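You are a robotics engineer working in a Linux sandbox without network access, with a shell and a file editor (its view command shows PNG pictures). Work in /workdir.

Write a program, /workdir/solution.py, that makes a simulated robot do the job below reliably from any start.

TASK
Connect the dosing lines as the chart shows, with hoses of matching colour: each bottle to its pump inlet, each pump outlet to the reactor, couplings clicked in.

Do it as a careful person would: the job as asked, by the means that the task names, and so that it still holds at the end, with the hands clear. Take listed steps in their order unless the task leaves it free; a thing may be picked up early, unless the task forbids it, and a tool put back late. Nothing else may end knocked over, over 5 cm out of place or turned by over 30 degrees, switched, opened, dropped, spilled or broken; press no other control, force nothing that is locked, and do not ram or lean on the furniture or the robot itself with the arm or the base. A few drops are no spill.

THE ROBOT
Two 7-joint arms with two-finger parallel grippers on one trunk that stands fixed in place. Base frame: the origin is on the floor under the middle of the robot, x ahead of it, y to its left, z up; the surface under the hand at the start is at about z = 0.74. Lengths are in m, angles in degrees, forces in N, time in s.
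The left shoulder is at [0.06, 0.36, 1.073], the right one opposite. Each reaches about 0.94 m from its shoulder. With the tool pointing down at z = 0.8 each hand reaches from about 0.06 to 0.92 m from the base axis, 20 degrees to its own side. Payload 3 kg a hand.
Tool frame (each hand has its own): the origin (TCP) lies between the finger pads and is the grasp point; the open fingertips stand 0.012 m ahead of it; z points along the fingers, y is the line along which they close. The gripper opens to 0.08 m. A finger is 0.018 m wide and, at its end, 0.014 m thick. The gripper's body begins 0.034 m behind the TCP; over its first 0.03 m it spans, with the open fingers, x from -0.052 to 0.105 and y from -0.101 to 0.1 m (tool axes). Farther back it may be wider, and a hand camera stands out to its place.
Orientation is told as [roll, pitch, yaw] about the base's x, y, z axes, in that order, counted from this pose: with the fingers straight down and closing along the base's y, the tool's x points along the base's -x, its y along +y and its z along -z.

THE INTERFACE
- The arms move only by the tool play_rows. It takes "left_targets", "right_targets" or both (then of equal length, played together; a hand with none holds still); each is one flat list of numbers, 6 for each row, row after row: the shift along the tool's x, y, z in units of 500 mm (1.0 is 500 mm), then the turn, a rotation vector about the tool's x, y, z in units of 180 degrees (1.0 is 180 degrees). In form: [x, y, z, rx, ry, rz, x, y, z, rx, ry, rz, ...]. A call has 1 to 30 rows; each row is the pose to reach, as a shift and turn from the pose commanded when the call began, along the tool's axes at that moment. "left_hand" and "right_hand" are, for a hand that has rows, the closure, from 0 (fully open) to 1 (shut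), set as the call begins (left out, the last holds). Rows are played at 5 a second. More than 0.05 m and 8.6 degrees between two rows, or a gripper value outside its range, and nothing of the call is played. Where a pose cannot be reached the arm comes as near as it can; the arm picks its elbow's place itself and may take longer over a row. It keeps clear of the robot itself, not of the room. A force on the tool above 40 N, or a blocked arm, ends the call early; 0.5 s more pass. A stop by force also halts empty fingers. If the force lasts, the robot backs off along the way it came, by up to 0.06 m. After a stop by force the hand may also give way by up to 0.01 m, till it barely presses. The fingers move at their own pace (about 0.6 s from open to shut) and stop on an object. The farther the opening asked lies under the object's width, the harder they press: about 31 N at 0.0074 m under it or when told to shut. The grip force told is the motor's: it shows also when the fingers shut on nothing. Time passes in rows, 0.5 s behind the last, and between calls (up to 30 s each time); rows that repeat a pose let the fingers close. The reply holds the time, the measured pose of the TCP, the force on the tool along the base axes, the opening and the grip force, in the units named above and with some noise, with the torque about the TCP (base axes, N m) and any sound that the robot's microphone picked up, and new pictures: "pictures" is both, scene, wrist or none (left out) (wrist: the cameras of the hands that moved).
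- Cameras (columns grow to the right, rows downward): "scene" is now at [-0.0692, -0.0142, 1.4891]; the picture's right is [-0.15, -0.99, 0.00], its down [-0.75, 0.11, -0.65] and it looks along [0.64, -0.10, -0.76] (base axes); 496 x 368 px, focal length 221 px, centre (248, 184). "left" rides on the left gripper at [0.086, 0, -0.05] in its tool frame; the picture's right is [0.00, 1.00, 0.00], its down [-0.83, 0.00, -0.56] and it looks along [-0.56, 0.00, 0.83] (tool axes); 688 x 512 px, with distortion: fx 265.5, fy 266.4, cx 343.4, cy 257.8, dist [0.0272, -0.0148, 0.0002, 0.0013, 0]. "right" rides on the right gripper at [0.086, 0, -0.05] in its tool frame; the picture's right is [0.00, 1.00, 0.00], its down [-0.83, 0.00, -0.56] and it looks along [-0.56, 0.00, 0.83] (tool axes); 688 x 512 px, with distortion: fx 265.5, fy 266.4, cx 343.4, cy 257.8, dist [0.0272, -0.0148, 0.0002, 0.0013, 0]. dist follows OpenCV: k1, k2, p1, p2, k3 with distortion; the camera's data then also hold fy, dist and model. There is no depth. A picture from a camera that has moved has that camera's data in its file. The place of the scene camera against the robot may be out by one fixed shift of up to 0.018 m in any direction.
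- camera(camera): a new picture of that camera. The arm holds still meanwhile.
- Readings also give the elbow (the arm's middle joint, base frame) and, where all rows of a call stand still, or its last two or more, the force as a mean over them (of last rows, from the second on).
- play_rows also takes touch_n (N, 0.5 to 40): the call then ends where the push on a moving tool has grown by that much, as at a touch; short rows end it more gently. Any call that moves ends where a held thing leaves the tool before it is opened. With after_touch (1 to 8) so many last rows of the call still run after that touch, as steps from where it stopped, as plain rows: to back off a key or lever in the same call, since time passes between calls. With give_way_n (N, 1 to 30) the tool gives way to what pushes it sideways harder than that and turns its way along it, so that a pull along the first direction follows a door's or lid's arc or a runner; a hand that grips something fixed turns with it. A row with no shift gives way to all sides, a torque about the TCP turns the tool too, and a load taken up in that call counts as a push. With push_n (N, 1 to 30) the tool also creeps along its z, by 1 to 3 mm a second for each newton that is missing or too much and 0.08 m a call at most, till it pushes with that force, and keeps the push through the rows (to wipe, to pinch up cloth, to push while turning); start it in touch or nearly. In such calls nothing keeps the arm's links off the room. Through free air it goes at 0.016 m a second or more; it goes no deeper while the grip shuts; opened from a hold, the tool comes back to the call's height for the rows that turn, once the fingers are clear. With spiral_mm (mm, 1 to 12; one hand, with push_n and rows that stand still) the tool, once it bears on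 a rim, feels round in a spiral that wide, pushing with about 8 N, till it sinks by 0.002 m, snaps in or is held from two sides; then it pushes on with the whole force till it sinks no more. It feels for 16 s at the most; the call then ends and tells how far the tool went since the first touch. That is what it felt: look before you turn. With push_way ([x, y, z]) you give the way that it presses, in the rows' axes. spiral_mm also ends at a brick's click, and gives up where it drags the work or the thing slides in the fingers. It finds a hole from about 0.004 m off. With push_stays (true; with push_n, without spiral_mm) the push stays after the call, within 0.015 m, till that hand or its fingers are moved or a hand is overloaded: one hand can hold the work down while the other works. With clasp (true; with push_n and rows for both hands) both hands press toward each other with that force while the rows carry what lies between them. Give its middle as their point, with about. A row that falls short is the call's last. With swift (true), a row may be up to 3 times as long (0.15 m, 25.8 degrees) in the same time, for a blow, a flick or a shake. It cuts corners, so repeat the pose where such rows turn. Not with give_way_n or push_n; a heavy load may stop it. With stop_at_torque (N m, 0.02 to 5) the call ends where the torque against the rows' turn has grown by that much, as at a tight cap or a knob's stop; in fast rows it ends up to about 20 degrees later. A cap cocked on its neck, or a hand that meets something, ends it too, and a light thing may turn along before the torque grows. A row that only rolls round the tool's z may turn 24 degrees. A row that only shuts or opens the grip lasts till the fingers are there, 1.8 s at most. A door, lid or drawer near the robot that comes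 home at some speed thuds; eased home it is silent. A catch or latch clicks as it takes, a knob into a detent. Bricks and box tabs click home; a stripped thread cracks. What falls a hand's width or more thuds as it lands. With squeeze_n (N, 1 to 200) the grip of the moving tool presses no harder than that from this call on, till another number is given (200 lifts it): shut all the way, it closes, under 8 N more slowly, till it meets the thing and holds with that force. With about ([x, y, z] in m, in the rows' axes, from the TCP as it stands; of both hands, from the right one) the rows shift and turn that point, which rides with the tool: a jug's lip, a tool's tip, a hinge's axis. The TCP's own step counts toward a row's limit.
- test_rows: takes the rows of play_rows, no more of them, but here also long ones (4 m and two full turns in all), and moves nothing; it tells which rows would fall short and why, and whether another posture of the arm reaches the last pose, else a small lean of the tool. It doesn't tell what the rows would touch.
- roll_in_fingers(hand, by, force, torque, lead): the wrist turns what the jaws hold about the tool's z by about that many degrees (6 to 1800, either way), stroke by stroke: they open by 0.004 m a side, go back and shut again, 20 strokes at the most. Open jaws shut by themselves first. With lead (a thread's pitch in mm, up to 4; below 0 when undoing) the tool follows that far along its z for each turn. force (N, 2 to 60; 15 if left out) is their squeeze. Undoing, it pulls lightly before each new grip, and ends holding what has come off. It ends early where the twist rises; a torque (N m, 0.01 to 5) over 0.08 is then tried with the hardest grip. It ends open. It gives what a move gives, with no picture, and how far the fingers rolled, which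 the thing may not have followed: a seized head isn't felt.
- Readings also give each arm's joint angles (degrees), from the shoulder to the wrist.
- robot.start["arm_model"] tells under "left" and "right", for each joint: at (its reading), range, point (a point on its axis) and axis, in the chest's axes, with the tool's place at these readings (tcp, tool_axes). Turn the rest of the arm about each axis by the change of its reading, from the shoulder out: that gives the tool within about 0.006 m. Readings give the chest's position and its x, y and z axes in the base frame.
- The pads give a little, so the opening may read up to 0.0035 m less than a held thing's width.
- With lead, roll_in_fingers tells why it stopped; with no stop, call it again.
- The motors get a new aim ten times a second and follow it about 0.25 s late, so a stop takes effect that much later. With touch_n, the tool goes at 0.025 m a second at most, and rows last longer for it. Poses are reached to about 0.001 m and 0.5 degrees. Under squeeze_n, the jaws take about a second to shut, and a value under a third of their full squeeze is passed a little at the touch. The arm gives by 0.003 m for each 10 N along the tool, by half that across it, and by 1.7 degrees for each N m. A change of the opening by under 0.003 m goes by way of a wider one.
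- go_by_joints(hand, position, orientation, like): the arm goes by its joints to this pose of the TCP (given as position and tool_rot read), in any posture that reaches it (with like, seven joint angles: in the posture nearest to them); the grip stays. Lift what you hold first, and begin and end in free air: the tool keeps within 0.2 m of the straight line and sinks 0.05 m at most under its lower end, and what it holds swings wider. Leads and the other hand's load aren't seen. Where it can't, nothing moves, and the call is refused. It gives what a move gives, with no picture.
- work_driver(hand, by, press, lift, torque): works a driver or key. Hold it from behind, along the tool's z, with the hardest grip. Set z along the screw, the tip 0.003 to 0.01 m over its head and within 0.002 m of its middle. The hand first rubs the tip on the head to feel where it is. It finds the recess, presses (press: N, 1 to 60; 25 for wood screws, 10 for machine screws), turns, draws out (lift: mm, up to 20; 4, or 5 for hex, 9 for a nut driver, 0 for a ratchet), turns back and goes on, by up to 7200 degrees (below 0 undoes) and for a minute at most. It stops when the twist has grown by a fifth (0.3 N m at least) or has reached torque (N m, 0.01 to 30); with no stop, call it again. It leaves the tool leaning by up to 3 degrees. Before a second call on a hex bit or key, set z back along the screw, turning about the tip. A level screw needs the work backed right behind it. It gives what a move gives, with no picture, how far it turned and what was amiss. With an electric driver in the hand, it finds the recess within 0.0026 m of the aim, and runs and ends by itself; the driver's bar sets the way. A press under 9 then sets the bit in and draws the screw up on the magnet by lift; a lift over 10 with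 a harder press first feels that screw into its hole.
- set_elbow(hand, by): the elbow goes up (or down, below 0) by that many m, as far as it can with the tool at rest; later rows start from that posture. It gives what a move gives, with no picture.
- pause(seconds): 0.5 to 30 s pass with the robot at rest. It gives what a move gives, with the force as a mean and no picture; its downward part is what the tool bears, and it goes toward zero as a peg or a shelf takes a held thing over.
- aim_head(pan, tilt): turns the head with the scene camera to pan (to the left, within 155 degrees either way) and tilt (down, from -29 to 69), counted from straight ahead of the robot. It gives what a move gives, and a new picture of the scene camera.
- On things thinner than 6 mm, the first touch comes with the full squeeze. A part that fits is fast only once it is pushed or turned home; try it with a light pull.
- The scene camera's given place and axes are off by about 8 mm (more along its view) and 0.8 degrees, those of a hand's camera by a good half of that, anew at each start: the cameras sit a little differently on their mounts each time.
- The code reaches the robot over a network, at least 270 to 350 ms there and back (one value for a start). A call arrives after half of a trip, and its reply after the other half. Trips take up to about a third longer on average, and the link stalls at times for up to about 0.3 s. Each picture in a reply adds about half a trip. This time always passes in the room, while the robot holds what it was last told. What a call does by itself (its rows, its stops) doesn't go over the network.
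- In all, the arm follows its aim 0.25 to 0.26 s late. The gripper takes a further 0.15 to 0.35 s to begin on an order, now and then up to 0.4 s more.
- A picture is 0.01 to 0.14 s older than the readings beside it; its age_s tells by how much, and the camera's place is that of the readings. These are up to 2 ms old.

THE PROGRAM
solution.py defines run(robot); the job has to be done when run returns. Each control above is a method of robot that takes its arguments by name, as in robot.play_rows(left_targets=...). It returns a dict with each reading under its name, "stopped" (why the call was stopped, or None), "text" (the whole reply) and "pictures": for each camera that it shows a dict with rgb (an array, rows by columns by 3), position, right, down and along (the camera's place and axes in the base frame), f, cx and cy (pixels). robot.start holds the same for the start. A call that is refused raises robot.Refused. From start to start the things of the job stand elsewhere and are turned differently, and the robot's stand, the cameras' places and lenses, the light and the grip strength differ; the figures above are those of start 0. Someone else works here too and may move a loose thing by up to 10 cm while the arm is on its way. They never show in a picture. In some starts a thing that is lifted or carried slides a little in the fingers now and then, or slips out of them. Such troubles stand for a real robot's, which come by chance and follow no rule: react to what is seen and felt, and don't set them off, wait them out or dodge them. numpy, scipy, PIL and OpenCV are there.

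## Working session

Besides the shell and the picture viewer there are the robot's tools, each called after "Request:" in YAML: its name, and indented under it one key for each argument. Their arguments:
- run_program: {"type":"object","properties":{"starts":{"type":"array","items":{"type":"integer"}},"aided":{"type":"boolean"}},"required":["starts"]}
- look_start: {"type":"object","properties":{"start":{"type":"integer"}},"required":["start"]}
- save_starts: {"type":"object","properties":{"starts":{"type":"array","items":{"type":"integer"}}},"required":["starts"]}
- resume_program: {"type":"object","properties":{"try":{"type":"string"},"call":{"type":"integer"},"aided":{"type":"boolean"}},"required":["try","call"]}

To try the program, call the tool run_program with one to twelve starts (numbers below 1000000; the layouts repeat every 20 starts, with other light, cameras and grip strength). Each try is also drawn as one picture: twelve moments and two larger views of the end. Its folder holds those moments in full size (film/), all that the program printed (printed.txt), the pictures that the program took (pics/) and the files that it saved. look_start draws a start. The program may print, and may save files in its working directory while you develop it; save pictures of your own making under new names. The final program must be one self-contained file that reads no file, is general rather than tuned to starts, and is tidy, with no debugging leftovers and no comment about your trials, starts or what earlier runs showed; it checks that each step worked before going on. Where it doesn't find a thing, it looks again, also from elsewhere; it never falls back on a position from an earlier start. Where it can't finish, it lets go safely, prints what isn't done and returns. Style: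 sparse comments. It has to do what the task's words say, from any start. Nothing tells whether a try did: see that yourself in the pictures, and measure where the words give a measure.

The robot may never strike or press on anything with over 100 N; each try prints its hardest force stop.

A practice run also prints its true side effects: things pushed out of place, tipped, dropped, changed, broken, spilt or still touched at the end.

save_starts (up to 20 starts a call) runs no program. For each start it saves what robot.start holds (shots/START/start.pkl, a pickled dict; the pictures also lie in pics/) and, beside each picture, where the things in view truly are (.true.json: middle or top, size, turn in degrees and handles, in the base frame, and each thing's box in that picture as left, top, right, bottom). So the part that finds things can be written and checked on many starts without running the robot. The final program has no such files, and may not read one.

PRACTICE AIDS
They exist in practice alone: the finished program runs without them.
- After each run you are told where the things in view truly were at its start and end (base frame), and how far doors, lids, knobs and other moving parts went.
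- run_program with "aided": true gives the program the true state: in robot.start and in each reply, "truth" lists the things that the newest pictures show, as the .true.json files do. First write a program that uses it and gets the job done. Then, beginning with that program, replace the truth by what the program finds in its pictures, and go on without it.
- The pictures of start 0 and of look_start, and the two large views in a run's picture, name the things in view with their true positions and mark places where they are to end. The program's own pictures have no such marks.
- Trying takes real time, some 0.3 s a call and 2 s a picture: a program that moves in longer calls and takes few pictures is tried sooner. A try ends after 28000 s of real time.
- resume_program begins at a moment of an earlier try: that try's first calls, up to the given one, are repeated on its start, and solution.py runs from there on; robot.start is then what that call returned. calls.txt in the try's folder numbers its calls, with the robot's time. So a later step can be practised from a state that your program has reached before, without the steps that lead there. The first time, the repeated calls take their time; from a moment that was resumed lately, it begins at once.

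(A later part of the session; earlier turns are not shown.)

```bash
cd /workdir && ls -la . src dev runs
```

```text
.:
total 44
drwxr-xr-x  8 agent agent 4096 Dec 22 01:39 .
drwxr-xr-x 22 root  root  4096 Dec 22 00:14 ..
drwxr-xr-x  3 agent agent 4096 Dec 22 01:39 dev
drwxr-xr-x  2 agent agent 4096 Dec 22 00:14 pics
drwxr-xr-x 16 agent agent 4096 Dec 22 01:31 runs
drwxr-xr-x 22 agent agent 4096 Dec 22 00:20 shots
-rw-r--r--  1 agent agent 5534 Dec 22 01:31 solution.py
drwxr-xr-x  2 agent agent 4096 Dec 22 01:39 src
drwxr-xr-x  3 agent agent 4096 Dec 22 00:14 start0

dev:
total 8284
drwxr-xr-x 3 agent agent    4096 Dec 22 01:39 .
drwxr-xr-x 8 agent agent    4096 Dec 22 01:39 ..
-rw-r--r-- 1 agent agent 1346765 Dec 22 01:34 a.png
-rw-r--r-- 1 agent agent 1362408 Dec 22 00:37 b.png
-rw-r--r-- 1 agent agent  884184 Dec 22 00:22 c.png
-rw-r--r-- 1 agent agent     964 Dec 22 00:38 cal0.pkl
-rw-r--r-- 1 agent agent    3814 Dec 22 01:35 cfit.py
-rw-r--r-- 1 agent agent    1185 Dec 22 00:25 e1.py
-rw-r--r-- 1 agent agent    1364 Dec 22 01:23 e10.py
-rw-r--r-- 1 agent agent    1713 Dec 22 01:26 e11.py
-rw-r--r-- 1 agent agent     766 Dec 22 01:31 e12.py
-rw-r--r-- 1 agent agent    1588 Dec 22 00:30 e2.py
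-rw-r--r-- 1 agent agent    1222 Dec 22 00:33 e3.py
-rw-r--r-- 1 agent agent     922 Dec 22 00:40 e4.py
-rw-r--r-- 1 agent agent     980 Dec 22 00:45 e5.py
-rw-r--r-- 1 agent agent    1266 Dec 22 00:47 e6.py
-rw-r--r-- 1 agent agent    2016 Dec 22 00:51 e7.py
-rw-r--r-- 1 agent agent    1957 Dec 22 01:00 e8.py
-rw-r--r-- 1 agent agent    5611 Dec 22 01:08 e9.py
-rw-r--r-- 1 agent agent    1913 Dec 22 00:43 kin.py
-rw-r--r-- 1 agent agent      46 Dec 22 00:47 last.sh
-rw-r--r-- 1 agent agent   27555 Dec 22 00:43 layouts.pkl
-rw-r--r-- 1 agent agent    4768 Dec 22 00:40 lib.py
-rw-r--r-- 1 agent agent     648 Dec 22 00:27 mont.py
-rw-r--r-- 1 agent agent 2340656 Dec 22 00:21 scenes0.png
-rw-r--r-- 1 agent agent 2344452 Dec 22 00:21 scenes1.png
-rw-r--r-- 1 agent agent     924 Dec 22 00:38 t1.py
-rw-r--r-- 1 agent agent    1113 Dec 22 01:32 t10.py
-rw-r--r-- 1 agent agent    1508 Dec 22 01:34 t11.py
-rw-r--r-- 1 agent agent     882 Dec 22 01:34 t12.py
-rw-r--r-- 1 agent agent    1020 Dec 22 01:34 t13.py
-rw-r--r-- 1 agent agent    1212 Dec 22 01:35 t14.py
-rw-r--r-- 1 agent agent    1549 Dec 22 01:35 t15.py
-rw-r--r-- 1 agent agent    1071 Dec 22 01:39 t16.py
-rw-r--r-- 1 agent agent    1696 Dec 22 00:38 t2.py
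-rw-r--r-- 1 agent agent    2083 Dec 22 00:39 t3.py
-rw-r--r-- 1 agent agent    1444 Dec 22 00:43 t4.py
-rw-r--r-- 1 agent agent    1753 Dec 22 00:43 t5.py
-rw-r--r-- 1 agent agent    1260 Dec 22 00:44 t6.py
-rw-r--r-- 1 agent agent     662 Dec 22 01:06 t7.py
-rw-r--r-- 1 agent agent    1110 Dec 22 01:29 t8.py
-rw-r--r-- 1 agent agent    1921 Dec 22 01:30 t9.py
-rw-r--r-- 1 agent agent    1912 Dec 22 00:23 tri0.py
-rw-r--r-- 1 agent agent    3051 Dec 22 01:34 vis.py
drwxr-xr-x 2 agent agent    4096 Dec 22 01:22 x

runs:
total 64
drwxr-xr-x 16 agent agent 4096 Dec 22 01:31 .
drwxr-xr-x  8 agent agent 4096 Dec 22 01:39 ..
drwxr-xr-x  3 agent agent 4096 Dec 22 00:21 002_start1
drwxr-xr-x  4 agent agent 4096 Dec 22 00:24 003_start0
drwxr-xr-x  4 agent agent 4096 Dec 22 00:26 004_start0
drwxr-xr-x  4 agent agent 4096 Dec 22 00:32 005_start0
drwxr-xr-x  4 agent agent 4096 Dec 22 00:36 006_start0
drwxr-xr-x  4 agent agent 4096 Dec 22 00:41 007_start0
drwxr-xr-x  4 agent agent 4096 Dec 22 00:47 008_start0
drwxr-xr-x  4 agent agent 4096 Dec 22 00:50 009_start0
drwxr-xr-x  4 agent agent 4096 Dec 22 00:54 010_start0
drwxr-xr-x  4 agent agent 4096 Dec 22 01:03 011_start0
drwxr-xr-x  4 agent agent 4096 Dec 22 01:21 012_start0
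drwxr-xr-x  4 agent agent 4096 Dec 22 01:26 013_start7
drwxr-xr-x  3 agent agent 4096 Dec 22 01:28 014_start7
drwxr-xr-x  4 agent agent 4096 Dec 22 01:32 015_start0

src:
total 24
drwxr-xr-x 2 agent agent  4096 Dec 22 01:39 .
drwxr-xr-x 8 agent agent  4096 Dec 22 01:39 ..
-rw-r--r-- 1 agent agent  3677 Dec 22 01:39 a_geo.py
-rw-r--r-- 1 agent agent 10641 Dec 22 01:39 b_see.py
```

```bash
cd /workdir && cat src/a_geo.py && cat src/b_see.py
```

```text
"""Connects the dosing lines: every bottle to its pump inlet, every pump outlet to the reactor.

One hand lifts a hose by its tube, the hands take its two couplings as they dangle, and each
plugs its end in. The pump's rows are done from the back to the front.
"""
import cv2
import numpy as np
from scipy import ndimage
from scipy.optimize import least_squares
from scipy.sparse.csgraph import connected_components, dijkstra
from scipy.spatial import cKDTree
from scipy.spatial.transform import Rotation

SIDES = ("left", "right")
OTHER = {"left": "right", "right": "left"}
SIGN = {"left": 1, "right": -1}
X, Y, Z = np.eye(3)
TOOL_DOWN = np.diag([-1.0, 1.0, -1.0])

SURFACE = 0.74
PORT_HEIGHT = 0.1133
TUBE = 0.31
COUPLING = 0.035
NOSE = 0.015
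BODY = np.array([[r * np.cos(a), r * np.sin(a), -z] for r, z in ((0.00817, 0), (0.00817, 0.025), (0.0057, 0.027))
                 for a in np.radians(22.5 + 45 * np.arange(8))])

# A coupling is held aslant: steeper, the hand meets the hose; flatter, its camera meets the pump.
SLANT = 44.0
GRIP_BACK = 0.0245
GRIP_OUT = 0.008


class Trouble(Exception):
    """A step did not go as planned."""


def unit(v):
    return np.asarray(v, float) / np.linalg.norm(v)


def turn(axis, degrees):
    return Rotation.from_rotvec(unit(axis) * np.radians(degrees)).as_matrix()


def rotvec(matrix):
    return Rotation.from_matrix(matrix).as_rotvec()


def heading(azimuth):
    return np.array([np.cos(np.radians(azimuth)), np.sin(np.radians(azimuth)), 0.0])


def mirrored(side, azimuth):
    """An azimuth given for the left hand, as it is for this hand."""
    return azimuth if side == "left" else 360 - azimuth


def axes(azimuth, lean):
    """Tool axes with the camera toward the azimuth and the wrist leaning that way."""
    return turn(Z, azimuth - 180) @ turn(Y, -lean) @ TOOL_DOWN


def shifted(pose, by):
    return pose[0] + by, pose[1]


def steps(a, b, step, angle):
    return int(max(np.linalg.norm(b[0] - a[0]) / step, np.degrees(np.linalg.norm(rotvec(a[1].T @ b[1]))) / angle)) + 1


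def between(a, b, n):
    """n even steps from one pose to another."""
    t = np.arange(1, n + 1)[:, None] / n
    return list(zip(a[0] + t * (b[0] - a[0]), a[1] @ Rotation.from_rotvec(t * rotvec(a[1].T @ b[1])).as_matrix()))


def hold_pose(shoulder, azimuth, axis=-Z):
    """Tool pose that grips a coupling from the azimuth; the axis points toward the coupling's tip."""
    out = unit(heading(azimuth) - axis * (heading(azimuth) @ axis))
    c, s = np.cos(np.radians(SLANT)), np.sin(np.radians(SLANT))
    x, z = s * axis + c * out, c * axis - s * out
    return shoulder - GRIP_BACK * axis + GRIP_OUT * out, np.column_stack([x, np.cross(z, x), z])


def view_pose(target, azimuth, lean, distance):
    tool = axes(azimuth, lean)
    return target - tool @ (distance * np.array([-0.56, 0, 0.83]) + [0.086, 0, -0.05]), tool


HAND = [(np.array(middle), np.array(half), turn(Y, tilt)) for middle, half, tilt in (
    ((0, 0, -0.047), (0.020, 0.100, 0.013), 0),
    ((0, 0, -0.085), (0.032, 0.102, 0.025), 0),
    ((0, 0, -0.190), (0.055, 0.055, 0.080), 0),
    ((-0.042, 0, -0.075), (0.011, 0.035, 0.028), 0),
    ((0.060, 0, -0.080), (0.030, 0.008, 0.008), 0),
    ((0.095, 0, -0.070), (0.0125, 0.021, 0.0125), -34))]


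def clearance(pose, points):
    """Distance of each point from the hand's body, camera and wrist; below zero inside them."""
    local = (points - pose[0]) @ pose[1]
    best = np.full(len(points), np.inf)
    for middle, half, frame in HAND:
        d = np.abs((local - middle) @ frame) - half
        best = np.minimum(best, np.linalg.norm(np.maximum(d, 0), axis=1) + np.minimum(d.max(1), 0))
    return best


# Per colour: hue, its tolerance, and the mix of log channels in which a tube stands out, with the least contrast.
COLOURS = {"red": (0, 18, (1, -1, 0), 0.22),
           "yellow": (50, 16, (0.5, 0.5, -1), 0.22),
           "blue": (216, 16, (-1, 0, 1), 0.14)}


class View:
    """A picture with its camera; fix is the error of the mount in the camera's axes (shift, turn)."""

    def __init__(self, picture, fix):
        self.rgb = np.asarray(picture["rgb"])
        self.lens = np.array([[picture["f"], 0, picture["cx"] - 0.5],
                              [0, picture.get("fy", picture["f"]), picture["cy"] - 0.5], [0, 0, 1.0]])
        self.dist = np.array(picture.get("dist", np.zeros(5)), float)
        told = np.column_stack([picture["right"], picture["down"], picture["along"]])
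        self.told = np.array(picture["position"], float), Rotation.from_matrix(told).as_matrix()
        self.mount(fix)
        self.hue, self.sat, self.val = cv2.split(cv2.cvtColor(self.rgb.astype(np.float32) / 255, cv2.COLOR_RGB2HSV))

    def mount(self, fix):
        self.place = self.told[0] + self.told[1] @ fix[:3]
        self.axes = self.told[1] @ Rotation.from_rotvec(fix[3:]).as_matrix()

    def project(self, points):
        c = (np.atleast_2d(points) - self.place) @ self.axes
        x, y = (c[:, :2] / np.maximum(c[:, 2:], 1e-3)).T
        k1, k2, p1, p2, k3 = self.dist
        r2 = np.minimum(x * x + y * y, 3.0)
        gain = 1 + r2 * (k1 + r2 * (k2 + r2 * k3))
        u = x * gain + 2 * p1 * x * y + p2 * (r2 + 2 * x * x)
        v = y * gain + p1 * (r2 + 2 * y * y) + 2 * p2 * x * y
        return np.column_stack([u, v]) * np.diag(self.lens)[:2] + self.lens[:2, 2]

    def rays(self, pixels):
        flat = cv2.undistortPoints(np.reshape(pixels, (-1, 1, 2)).astype(float), self.lens, self.dist)[:, 0]
        d = np.column_stack([flat, np.ones(len(flat))]) @ self.axes.T
        return d / np.linalg.norm(d, axis=1, keepdims=True)

    def on_level(self, pixels, z):
        d = self.rays(pixels)
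        return self.place + d * ((z - self.place[2]) / np.minimum(d[:, 2:], -1e-3))

    def mask(self, colour, saturation):
        hue, tolerance = COLOURS[colour][:2]
        return (np.abs((self.hue - hue + 180) % 360 - 180) < tolerance) & (self.sat > saturation) & (self.val > 0.06)

    def hose_mask(self, colour):
        mix, least = COLOURS[colour][2:]
        tint = np.log(cv2.GaussianBlur(self.rgb.astype(np.float32), (0, 0), 0.7) + 4) @ np.float32(mix)
        ground = cv2.medianBlur(np.clip(tint * 100 + 128, 0, 255).astype(np.uint8), 61) / 100 - 1.28
        return self.mask(colour, 0.55) | self.mask(colour, 0.3 if colour == "yellow" else 0.22) & (tint - ground > least)


def find_bores(view):
    """Grey spots that are wholly ringed by one of the colours, as (colour, pixel)."""
    found = []
    chroma = view.sat * view.val
    for colour in COLOURS:
        collar = view.mask(colour, 0.5) & (view.val > 0.12)
        holes, _ = ndimage.label(ndimage.binary_fill_holes(collar) & ~collar)
        for i, box in enumerate(ndimage.find_objects(holes)):
            box = tuple(slice(max(s.start - 4, 0), s.stop + 4) for s in box)
            hole = holes[box] == i + 1
            if hole.sum() < 6 or view.sat[box][hole].min() > 0.38:
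                continue
            wide = ndimage.binary_dilation(hole, iterations=2)
            ring = np.median(chroma[box][wide & ~ndimage.binary_dilation(hole)])
            weight = np.clip((0.8 - chroma[box] / ring) / 0.5, 0, 1) * wide
            if weight.sum() >= 4:
                row, column = ndimage.center_of_mass(weight)
                found.append((colour, np.array([column + box[1].start, row + box[0].start])))
    return found


def adjust(sights):
    """The ports as (colour, point) and each hand camera's fix, from sights (side, view, bores)."""
    ports = []
    for k, (_, view, bores) in enumerate(sights):
        for colour, pixel in bores:
            point = view.on_level(pixel, SURFACE + PORT_HEIGHT)[0]
            same = [p for p in ports if p[0] == colour and np.linalg.norm(p[1] - point) < 0.03]
            if same:
                same[0][2][k] = pixel
            else:
                ports.append((colour, point, {k: pixel}))
    ports = [p for p in ports if len(p[2]) >= 3]
    if not ports:
        return [], {}
    seen = np.array([[k in p[2] for p in ports] for k in range(len(sights))])
    pixels = np.array([[p[2].get(k, (0, 0)) for p in ports] for k in range(len(sights))])

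    def misses(x):
        for side, view, _ in sights:
            view.mount(x[:6] if side == "left" else x[6:12])
        return (np.array([view.project(x[12:].reshape(-1, 3)) for _, view, _ in sights]) - pixels) * seen[..., None]

    usual = np.tile([0.005] * 3 + [0.01] * 3, 2)
    x = np.concatenate([np.zeros(12)] + [p[1] for p in ports])
    x = least_squares(lambda x: np.concatenate([misses(x).ravel() / 0.3, x[:12] / usual]), x, loss="soft_l1", x_scale=0.001).x
    agree = ((np.linalg.norm(misses(x), axis=2) < 1.5) & seen).sum(0)
    points = x[12:].reshape(-1, 3)
    good = (agree >= 3) & (np.abs(points[:, 2] - np.median(points[:, 2])) < 0.01)
    return [(p[0], point) for p, point, ok in zip(ports, points, good) if ok], dict(zip(SIDES, x[:12].reshape(2, 6)))


def outline(view, pose):
    """Corners of a coupling's outline in the picture, its sides and their outward normals."""
    pixels = view.project(pose[0] + BODY @ pose[1].T)
    hull = pixels[cv2.convexHull(pixels.astype(np.float32), returnPoints=False)[:, 0]]
    side = np.roll(hull, -1, 0) - hull
    return hull, side, side[:, ::-1] * [1, -1] / np.maximum(np.linalg.norm(side, axis=1, keepdims=True), 1e-9)


def edge_points(view, mask, pose, reach, count=120):
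    """Where the colour ends, looked for across the outline."""
    hull, side, normal = outline(view, pose)
    ends = np.concatenate([[0], np.cumsum(np.linalg.norm(side, axis=1))])
    at = np.linspace(0, ends[-1], count, endpoint=False)
    k = np.minimum(np.searchsorted(ends, at, "right") - 1, len(side) - 1)
    start = hull[k] + side[k] * ((at - ends[k]) / np.maximum(ends[k + 1] - ends[k], 1e-9))[:, None]
    t = np.arange(-reach - 2, reach + 2.1, 0.5)
    line = (start[:, None] + t[:, None] * normal[k][:, None]).astype(np.float32)
    rgb, inside = (cv2.remap(a.astype(np.float32), line[..., 0], line[..., 1], cv2.INTER_CUBIC) for a in (view.rgb, mask))
    change = np.linalg.norm(np.gradient(rgb, axis=1), axis=2)
    score = change[:, 4:-4] * np.clip(inside[:, :-8], 0, 1) * np.clip(1.3 - inside[:, 8:], 0.3, 1)
    near = score.argmax(1)[:, None] + np.arange(2, 7)
    weight = np.take_along_axis(change, near, 1)
    weight = np.clip(weight - 0.6 * weight.max(1, keepdims=True), 0, None) + 1e-9
    return (start + normal[k] * ((weight * t[near]).sum(1) / weight.sum(1))[:, None])[score.max(1) > 5]


def fit_coupling(views, colour, guess, shift, tilt):
    """The pose (shoulder, axes) that fits the pictures, and the share of its outline that agrees with them.

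    shift (m) and tilt (degrees) tell how far the guess may be out.
    """
    spread = np.array([shift] * 3 + [np.radians(tilt)] * 2 + [0.17])
    masks = [view.mask(colour, 0.3) for view in views]

    def fit(frame):
        def posed(x):
            return guess[0] + x[:3] * spread[:3], frame @ Rotation.from_rotvec(x[3:] * spread[3:]).as_matrix()

        def misses(x):
            outlines = [outline(view, posed(x)) for view in views]
            return np.concatenate([(e @ normal.T - (normal * hull).sum(1)).max(1)
                                   for e, (hull, _, normal) in zip(edges, outlines)])

        x = np.zeros(6)
        for reach, soft in ((9, 4.0), (5, 2.0), (3, 0.7), (2, 0.5)):
            edges = [edge_points(view, mask, posed(x), reach) for view, mask in zip(views, masks)]
            if min(map(len, edges)) < 20:
                return guess, 0.0
            x = least_squares(lambda x: np.concatenate([np.arctan(misses(x) / soft) * soft, x]), x, max_nfev=15).x
        return posed(x), np.clip(1 - (misses(x) / 1.5) ** 2, 0, None).sum() / 120 / len(views)

    return max((fit(guess[1] @ turn(Z, roll)) for roll in (0, 15, 30)), key=lambda f: f[1])


def find_coupling(view, colour, guess, reach):
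    """The best fit of a coupling that points about as guessed and lies within reach of the guess."""
    half = guess[1][:, 2] * BODY[:, 2].min() / 2
    middle = guess[0] + half
    depth = max((middle - view.place) @ view.axes[:, 2], 0.05)
    scale = view.lens[0, 0] / depth
    size = 2 * int(0.004 * scale) + 1
    mask = cv2.morphologyEx(view.mask(colour, 0.35).astype(np.uint8), cv2.MORPH_CLOSE, np.ones((3, 3)))
    mask = cv2.morphologyEx(mask, cv2.MORPH_OPEN, cv2.getStructuringElement(cv2.MORPH_ELLIPSE, (size, size)))
    _, _, stats, pixels = cv2.connectedComponentsWithStats(mask)
    starts = []
    for area, pixel in zip(stats[1:, 4] / scale ** 2 / 0.00043, pixels[1:]):
        ray = view.rays(pixel)[0]
        starts.append(view.place + ray * depth / np.sqrt(area) / (ray @ view.axes[:, 2]) - half)
    starts = sorted(starts, key=lambda p: np.linalg.norm(p - guess[0]))[:3]
    starts = [p for p in starts if np.linalg.norm(p - guess[0]) < reach + 0.02] + [guess[0]]
    fits = [fit_coupling([view], colour, (p, guess[1]), 0.01, 3.5) for p in starts]
    return max([f for f in fits if np.linalg.norm(f[0][0] - guess[0]) < reach] + [(guess, 0.0)], key=lambda f: f[1])


def strands(points, cell=0.003, gap=0.016):
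    """Centre lines, in steps of 5 mm, that start at a coupling of a hose in this cloud of points."""
    if len(points) < 30:
        return []
    cells = np.unique(np.round(points / cell), axis=0) * cell
    tree = cKDTree(cells)
    graph = tree.sparse_distance_matrix(tree, gap).tocsr()
    _, labels = connected_components(graph, directed=False)
    lines = []
    for label in np.flatnonzero(np.bincount(labels) >= 30):
        part = np.flatnonzero(labels == label)
        there = dijkstra(graph, False, part[0])[part]
        there = dijkstra(graph, False, part[there.argmax()])[part]
        back = dijkstra(graph, False, part[there.argmax()])[part]
        length = there.max()
        if length < 0.13:
            continue
        at = np.arange(0, length, 0.005)
        weight = np.exp(-0.5 * ((at[:, None] - there) / 0.004) ** 2) * (there + back < length + 0.012)
        line, bulk = weight @ cells[part] / weight.sum(1, keepdims=True), weight.sum(1)
        for way in (1, -1):
            if bulk[::way][1:5].mean() > 1.35 * np.median(bulk[::way][9:25]):
                lines.append(line[::way])
    return lines
```

```bash
cd /workdir && cat dev/lib.py dev/kin.py dev/e9.py
```

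```text
import pickle
import numpy as np
import cv2
from scipy import ndimage
from scipy.optimize import least_squares
from scipy.spatial.transform import Rotation as Rot

R0 = np.diag([-1.0, 1.0, -1.0])
SIDES = ("left", "right")
X, Y, Z = np.eye(3)


def unit(v):
    return np.asarray(v, float) / np.linalg.norm(v)


def rot(axis, deg):
    return Rot.from_rotvec(unit(axis) * np.radians(deg)).as_matrix()


def rpy(r, p, y):
    return Rot.from_euler("xyz", [r, p, y], degrees=True).as_matrix() @ R0


def angle(A, B):
    return np.degrees(Rot.from_matrix(A.T @ B).magnitude())


def between(a, b, t):
    w = Rot.from_matrix(a[1].T @ b[1]).as_rotvec()
    return a[0] + t * (b[0] - a[0]), a[1] @ Rot.from_rotvec(t * w).as_matrix()


def frame(az, tilt):
    """Camera side toward azimuth az; tilt > 0 leans the wrist toward the camera side."""
    return rot(Z, az - 180) @ rot(Y, -tilt) @ R0


def view(target, az, tilt, dist):
    A = frame(az, tilt)
    cam = np.array(target) - dist * (A @ unit([-0.56, 0, 0.83]))
    return cam - A @ np.array([0.086, 0, -0.05]), A


class Bot:
    def __init__(self, robot):
        self.robot = robot
        self.r = robot.start
        self.log = []
        self.keep(robot.start)

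    def keep(self, r):
        self.r = {**{k: v for k, v in self.r.items() if k.startswith(SIDES) or k == "clock"}, **r}
        if r.get("pictures"):
            self.log.append({k: v for k, v in self.r.items() if k != "arm_model"})
        return self.r

    def save(self):
        pickle.dump(self.log, open("log.pkl", "wb"))

    def pose(self, s):
        return np.array(self.r[s + "_position"], float), rpy(*self.r[s + "_tool_rot"])

    def rows(self, s, poses):
        p0, A = self.pose(s)
        out = []
        for p, B in poses:
            out += list(A.T @ (p - p0) / 0.5) + list(Rot.from_matrix(A.T @ B).as_rotvec() / np.pi)
        return [float(v) for v in out]

    def move(self, left=None, right=None, step=0.035, turn=7.0, hold=0, **kw):
        goal = {s: g for s, g in (("left", left), ("right", right)) if g is not None}
        goal = {s: [(np.array(p, float), B) for p, B in (g if isinstance(g, list) else [g])] for s, g in goal.items()}
        m = max(len(g) for g in goal.values())
        last = {s: self.pose(s) for s in goal}
        path = {s: [] for s in goal}
        for i in range(m):
            nxt = {s: g[min(i, len(g) - 1)] for s, g in goal.items()}
            n = max(int(np.ceil(max(np.linalg.norm(nxt[s][0] - last[s][0]) / step, angle(nxt[s][1], last[s][1]) / turn, 1e-6))) for s in goal)
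            for s in goal:
                path[s] += [between(last[s], nxt[s], (k + 1) / n) for k in range(n)]
            last = nxt
        for s in goal:
            path[s] += [last[s]] * hold
        n = len(next(iter(path.values())))
        pics = kw.pop("pictures", None)
        size = int(np.ceil(n / np.ceil(n / 22)))
        for i in range(0, n, size):
            a = dict(kw)
            if pics and i + size >= n:
                a["pictures"] = pics
            for s in goal:
                a[s + "_targets"] = self.rows(s, path[s][i:i + size])
            r = self.keep(self.robot.play_rows(**a))
            if r["stopped"]:
                print("STOPPED", r["stopped"][:90])
                return r
            if any(np.linalg.norm(self.pose(s)[0] - path[s][min(i + size, n) - 1][0]) > 0.008 for s in goal):
                print("FELL SHORT", r["text"][:300])
                break
        for s in goal:
            p, A = self.pose(s)
            e = (np.linalg.norm(p - last[s][0]), angle(A, last[s][1]))
            if e[0] > 0.003 or e[1] > 1.5:
                print("  short", s, np.round(e, 4))
        return self.r

    def grip(self, left=None, right=None, n=4, **kw):
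        a = dict(kw)
        for s, v in (("left", left), ("right", right)):
            if v is not None:
                a[s + "_targets"] = [0.0] * 6 * n
                a[s + "_hand"] = float(v)
        return self.keep(self.robot.play_rows(**a))

    def look(self, cam):
        return self.keep(self.robot.camera(camera=cam))

    def show(self, tag=""):
        print("---", tag)
        skip = ("chest", "head", "elbow", "allow", "moment")
        print(" | ".join(l for l in self.r["text"].split("\n") if not any(k in l for k in skip)))


def hold_pose(shoulder, c, o, theta=45.0, s=0.020, off=0.008):
    o = unit(o - c * (o @ c))
    t = np.radians(theta)
    z = np.cos(t) * c - np.sin(t) * o
    x = np.sin(t) * c + np.cos(t) * o
    return shoulder - s * c + off * o, np.column_stack([x, np.cross(z, x), z])


def azim(a):
    return np.array([np.cos(np.radians(a)), np.sin(np.radians(a)), 0.0])


def up(pose, d):
    return pose[0] + d * Z if np.isscalar(d) else pose[0] + d, pose[1]


class Arm:
    """Kinematics of one arm, used to choose postures well inside the joint ranges."""

    def __init__(self, model, chest):
        self.q0 = np.radians(model["at"])
        self.lo, self.hi = np.radians(model["range"]).T
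        self.axes = [unit(a) for a in model["axis"]]
        self.points = np.array(model["point"]) + chest
        self.tcp = np.array(model["tcp"]) + chest
        self.tool = Rot.from_matrix(np.array(model["tool_axes"]).T).as_matrix()

    def forward(self, q):
        """Tool position, tool axes, the joints' points and their axes."""
        A, t, points, axes = np.eye(3), np.zeros(3), [], []
        turns = Rot.from_rotvec(np.array(self.axes) * (q - self.q0)[:, None]).as_matrix()
        for axis, point, B in zip(self.axes, self.points, turns):
            points.append(A @ point + t)
            axes.append(A @ axis)
            A = A @ B
            t = points[-1] - A @ point
        return A @ self.tcp + t, A @ self.tool, np.array(points), np.array(axes)

    def solve(self, pose, q, pull=0.0, steps=40):
        q = np.array(q, float)
        for _ in range(steps):
            p, A, points, axes = self.forward(q)
            e = np.concatenate([pose[0] - p, 0.3 * Rot.from_matrix(pose[1] @ A.T).as_rotvec()])
            J = np.vstack([np.cross(axes, p - points).T, 0.3 * axes.T])
            inv = J.T @ np.linalg.inv(J @ J.T + 1e-4 * np.eye(6))
            free = np.clip(0.35 - (q - self.lo), 0, None) - np.clip(0.35 - (self.hi - q), 0, None)
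            free[2] -= 0.15 * (q[2] - 0.2)
            dq = inv @ e + pull * (np.eye(7) - inv @ J) @ free
            q = np.clip(q + dq * min(1, 0.3 / max(np.abs(dq).max(), 1e-9)), self.lo, self.hi)
        p, A = self.forward(q)[:2]
        return q, np.linalg.norm(p - pose[0]) + 0.005 * angle(A, pose[1])

    def margin(self, q):
        return np.degrees(min((q - self.lo).min(), (self.hi - q).min()))

PUMP = np.array([0.6502, -0.1366, 0.8533])
YAW = 1.1
LOCAL = {("red", "in"): (-0.054, 0.045), ("yellow", "in"): (0, 0.045), ("blue", "in"): (0.054, 0.045),
         ("red", "out"): (-0.054, -0.045), ("yellow", "out"): (0, -0.045), ("blue", "out"): (0.054, -0.045),
         ("blue", "bottle"): (-0.066, 0.165), ("red", "bottle"): (-0.004, 0.165), ("yellow", "bottle"): (0.058, 0.165),
         ("yellow", "reactor"): (-0.004, -0.122), ("blue", "reactor"): (-0.033, -0.1715), ("red", "reactor"): (0.024, -0.1714)}
OTHER = {"left": "right", "right": "left"}
SG = {"left": 1, "right": -1}


def port(c, k):
    return PUMP + rot(Z, YAW) @ np.array([*LOCAL[c, k], 0.001 * (k == "bottle")])


def coup(b, name, near):
    k = [t for t in b.r["truth"] if t["name"] == name + " coupling"]
    t = min(k, key=lambda t: np.linalg.norm(np.array(t["centre"]) - near))
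    print("   coupling", t["centre"], t.get("tilt"), "expected", np.round(near, 3))
    return np.array(t["centre"])


def brief(b, s, tag):
    print(tag, b.r["clock"], s, b.r[s + "_position"], "F", b.r[s + "_contact_force"], b.r[s + "_finger_gap"], b.r["stopped"], np.round(b.r[s + "_joint angles"]), b.r.get("heard"), b.r.get("the %s tool went since the first touch" % s))


def az_of(s, a):
    return a if s == "left" else 360 - a


def take(b, s, colour, near):
    az = az_of(s, 105)
    b.look(s)
    g = hold_pose(coup(b, colour, near) - 0.007 * Z, -Z, azim(az), s=0.025)
    b.move(**{s: up(g, 0.04 * azim(az)), s + "_hand": 0.4}, pictures="wrist")
    g = hold_pose(coup(b, colour, near) - 0.007 * Z, -Z, azim(az), s=0.025)
    b.move(**{s: g}, step=0.012, pictures="wrist")
    b.grip(**{s: 1.0}, squeeze_n=200, pictures="wrist")
    p, A = b.pose(s)
    b.inhand[s] = A.T @ (coup(b, colour, near) - 0.007 * Z - p)
    brief(b, s, "taken")


def at(b, s, pt, az):
    A = hold_pose(np.zeros(3), -Z, azim(az))[1]
    return np.array(pt) - A @ b.inhand[s], A


def fetch(b, colour, h):
    t, sg = OTHER[h], SG[h]
    xt, zt = np.clip(PUMP[0] - 0.19, 0.40, 0.48), 1.05
    b.look("scene")
    hose = [k for k in b.r["truth"] if k["name"] == colour + " hose" and sg * (k["centre"][1] - PUMP[1]) > 0 and k["centre"][2] < 0.77][0]
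    ends = sorted((np.array(hose["corners"][i]) for i in (0, 2)), key=lambda p: -sg * p[1])
    d = unit(ends[0] - ends[1])
    gp = ends[0] - 0.06 * d
    g = (np.array([gp[0], gp[1], 0.759]), frame(np.degrees(np.arctan2(d[1], d[0])), 0))
    t1 = np.array([xt, 0.05 * sg, zt])
    w = hold_pose(t1 + 0.1 * azim(az_of(t, 105)), -Z, azim(az_of(t, 105)), s=0.025)
    b.move(**{h: [(np.array([gp[0], gp[1], 1.1]), g[1]), up(g, 0.15)], t: up(w, 0.05), h + "_hand": 0.65})
    b.move(**{h: up(g, 0.04), t: w}, pictures="wrist")
    b.move(**{h: g}, step=0.015)
    b.grip(**{h: 1.0}, squeeze_n=15)
    brief(b, h, "tube")
    b.move(**{h: [up(g, 0.1), (np.array([xt, gp[1], 1.15]), g[1]), (t1 + [0, sg * 0.075, 0.25], frame(az_of(h, 85), 0))]}, step=0.03, hold=10, pictures="scene")
    brief(b, h, "shown")
    take(b, t, colour, t1)
    b.grip(**{h: 0.4})
    b.move(**{h: up(b.pose(h), np.array([0, sg * 0.1, 0.05]))})
    t2 = np.array([xt, -0.05 * sg, zt])
    w = hold_pose(t2 + 0.1 * azim(az_of(h, 105)), -Z, azim(az_of(h, 105)), s=0.025)
    b.move(**{t: at(b, t, t2 + [0, -sg * 0.08, 0.235], az_of(t, 100)), h: up(w, np.array([0, sg * 0.1, 0.1]))}, step=0.025, pictures="scene")
    b.move(**{h: w}, hold=10, pictures="scene")
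    brief(b, t, "shown")
    take(b, h, colour, t2)


def plug(b, s, P, az):
    o = azim(az)
    b.move(**{s: at(b, s, P + 0.02 * Z, az)}, step=0.012, hold=2, pictures="both")
    brief(b, s, "over")
    A = b.pose(s)[1]
    b.keep(b.robot.play_rows(**{s + "_targets": [0.0] * 6 * 5}, push_n=18, push_way=list(A.T @ -Z), spiral_mm=5, pictures="both"))
    brief(b, s, "pushed")
    p = b.pose(s)
    b.grip(**{s: 0.6})
    b.move(**{s: [up(p, 0.02 * Z + 0.015 * o), up(p, 0.05 * Z + 0.05 * o)]}, step=0.02, pictures="wrist")
    brief(b, s, "off")


def line(b, colour, h, azp, azo):
    fetch(b, colour, h)
    t = OTHER[h]
    P, Q = (port(colour, "in"), port(colour, "bottle")) if h == "left" else (port(colour, "out"), port(colour, "reactor"))
    azp, azo = az_of(t, azp), az_of(h, azo)
    xt = b.pose(h)[0][0]
    mid = (P + Q) / 2
    sg = SG[h]
    b.move(**{t: [at(b, t, [xt + 0.02, mid[1] - sg * 0.09, 1.1], az_of(t, 120)), at(b, t, P + 0.2 * Z + 0.02 * azim(azp), azp), at(b, t, P + 0.06 * Z + 0.03 * azim(azp), azp)],
              h: [at(b, h, [xt + 0.02, mid[1] + sg * 0.09, 1.1], az_of(h, 100)), at(b, h, Q + 0.2 * Z + 0.04 * azim(azo), azo), at(b, h, Q + 0.1 * Z + 0.05 * azim(azo), azo)]}, step=0.025, pictures="both")
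    brief(b, t, "carried")
    brief(b, h, "carried")
    plug(b, t, P, azp)
    p = b.pose(t)
    b.move(**{t: up(p, 0.08 * Z + 0.05 * azim(azp))})
    b.move(**{h: at(b, h, Q + 0.05 * Z + 0.02 * azim(azo), azo)}, step=0.02)
    plug(b, h, Q, azo)
    home(b)


def home(b):
    w = {s: hold_pose(np.array([0.45, SG[s] * 0.2, 1.15]), -Z, azim(az_of(s, 110))) for s in SIDES}
    b.move(**{s: [(np.array([*b.pose(s)[0][:2], 1.1]) - 0.03 * b.pose(s)[1][:, 2] * [1, 1, 0], b.pose(s)[1]), w[s]] for s in SIDES}, pictures="both")


def run(robot):
    b = Bot(robot)
    b.inhand = {}
    b.keep(robot.pause(seconds=0.5))
    p = b.pose("left")
    b.grip(left=0.6)
    b.move(left=[up(p, 0.02 * Z + 0.015 * azim(100)), up(p, 0.05 * Z + 0.05 * azim(100))], step=0.02)
    home(b)
    try:
        line(b, "blue", "right", 160, 95)
        line(b, "yellow", "right", 150, 55)
        line(b, "yellow", "left", 155, 95)
    finally:
        b.save()
```

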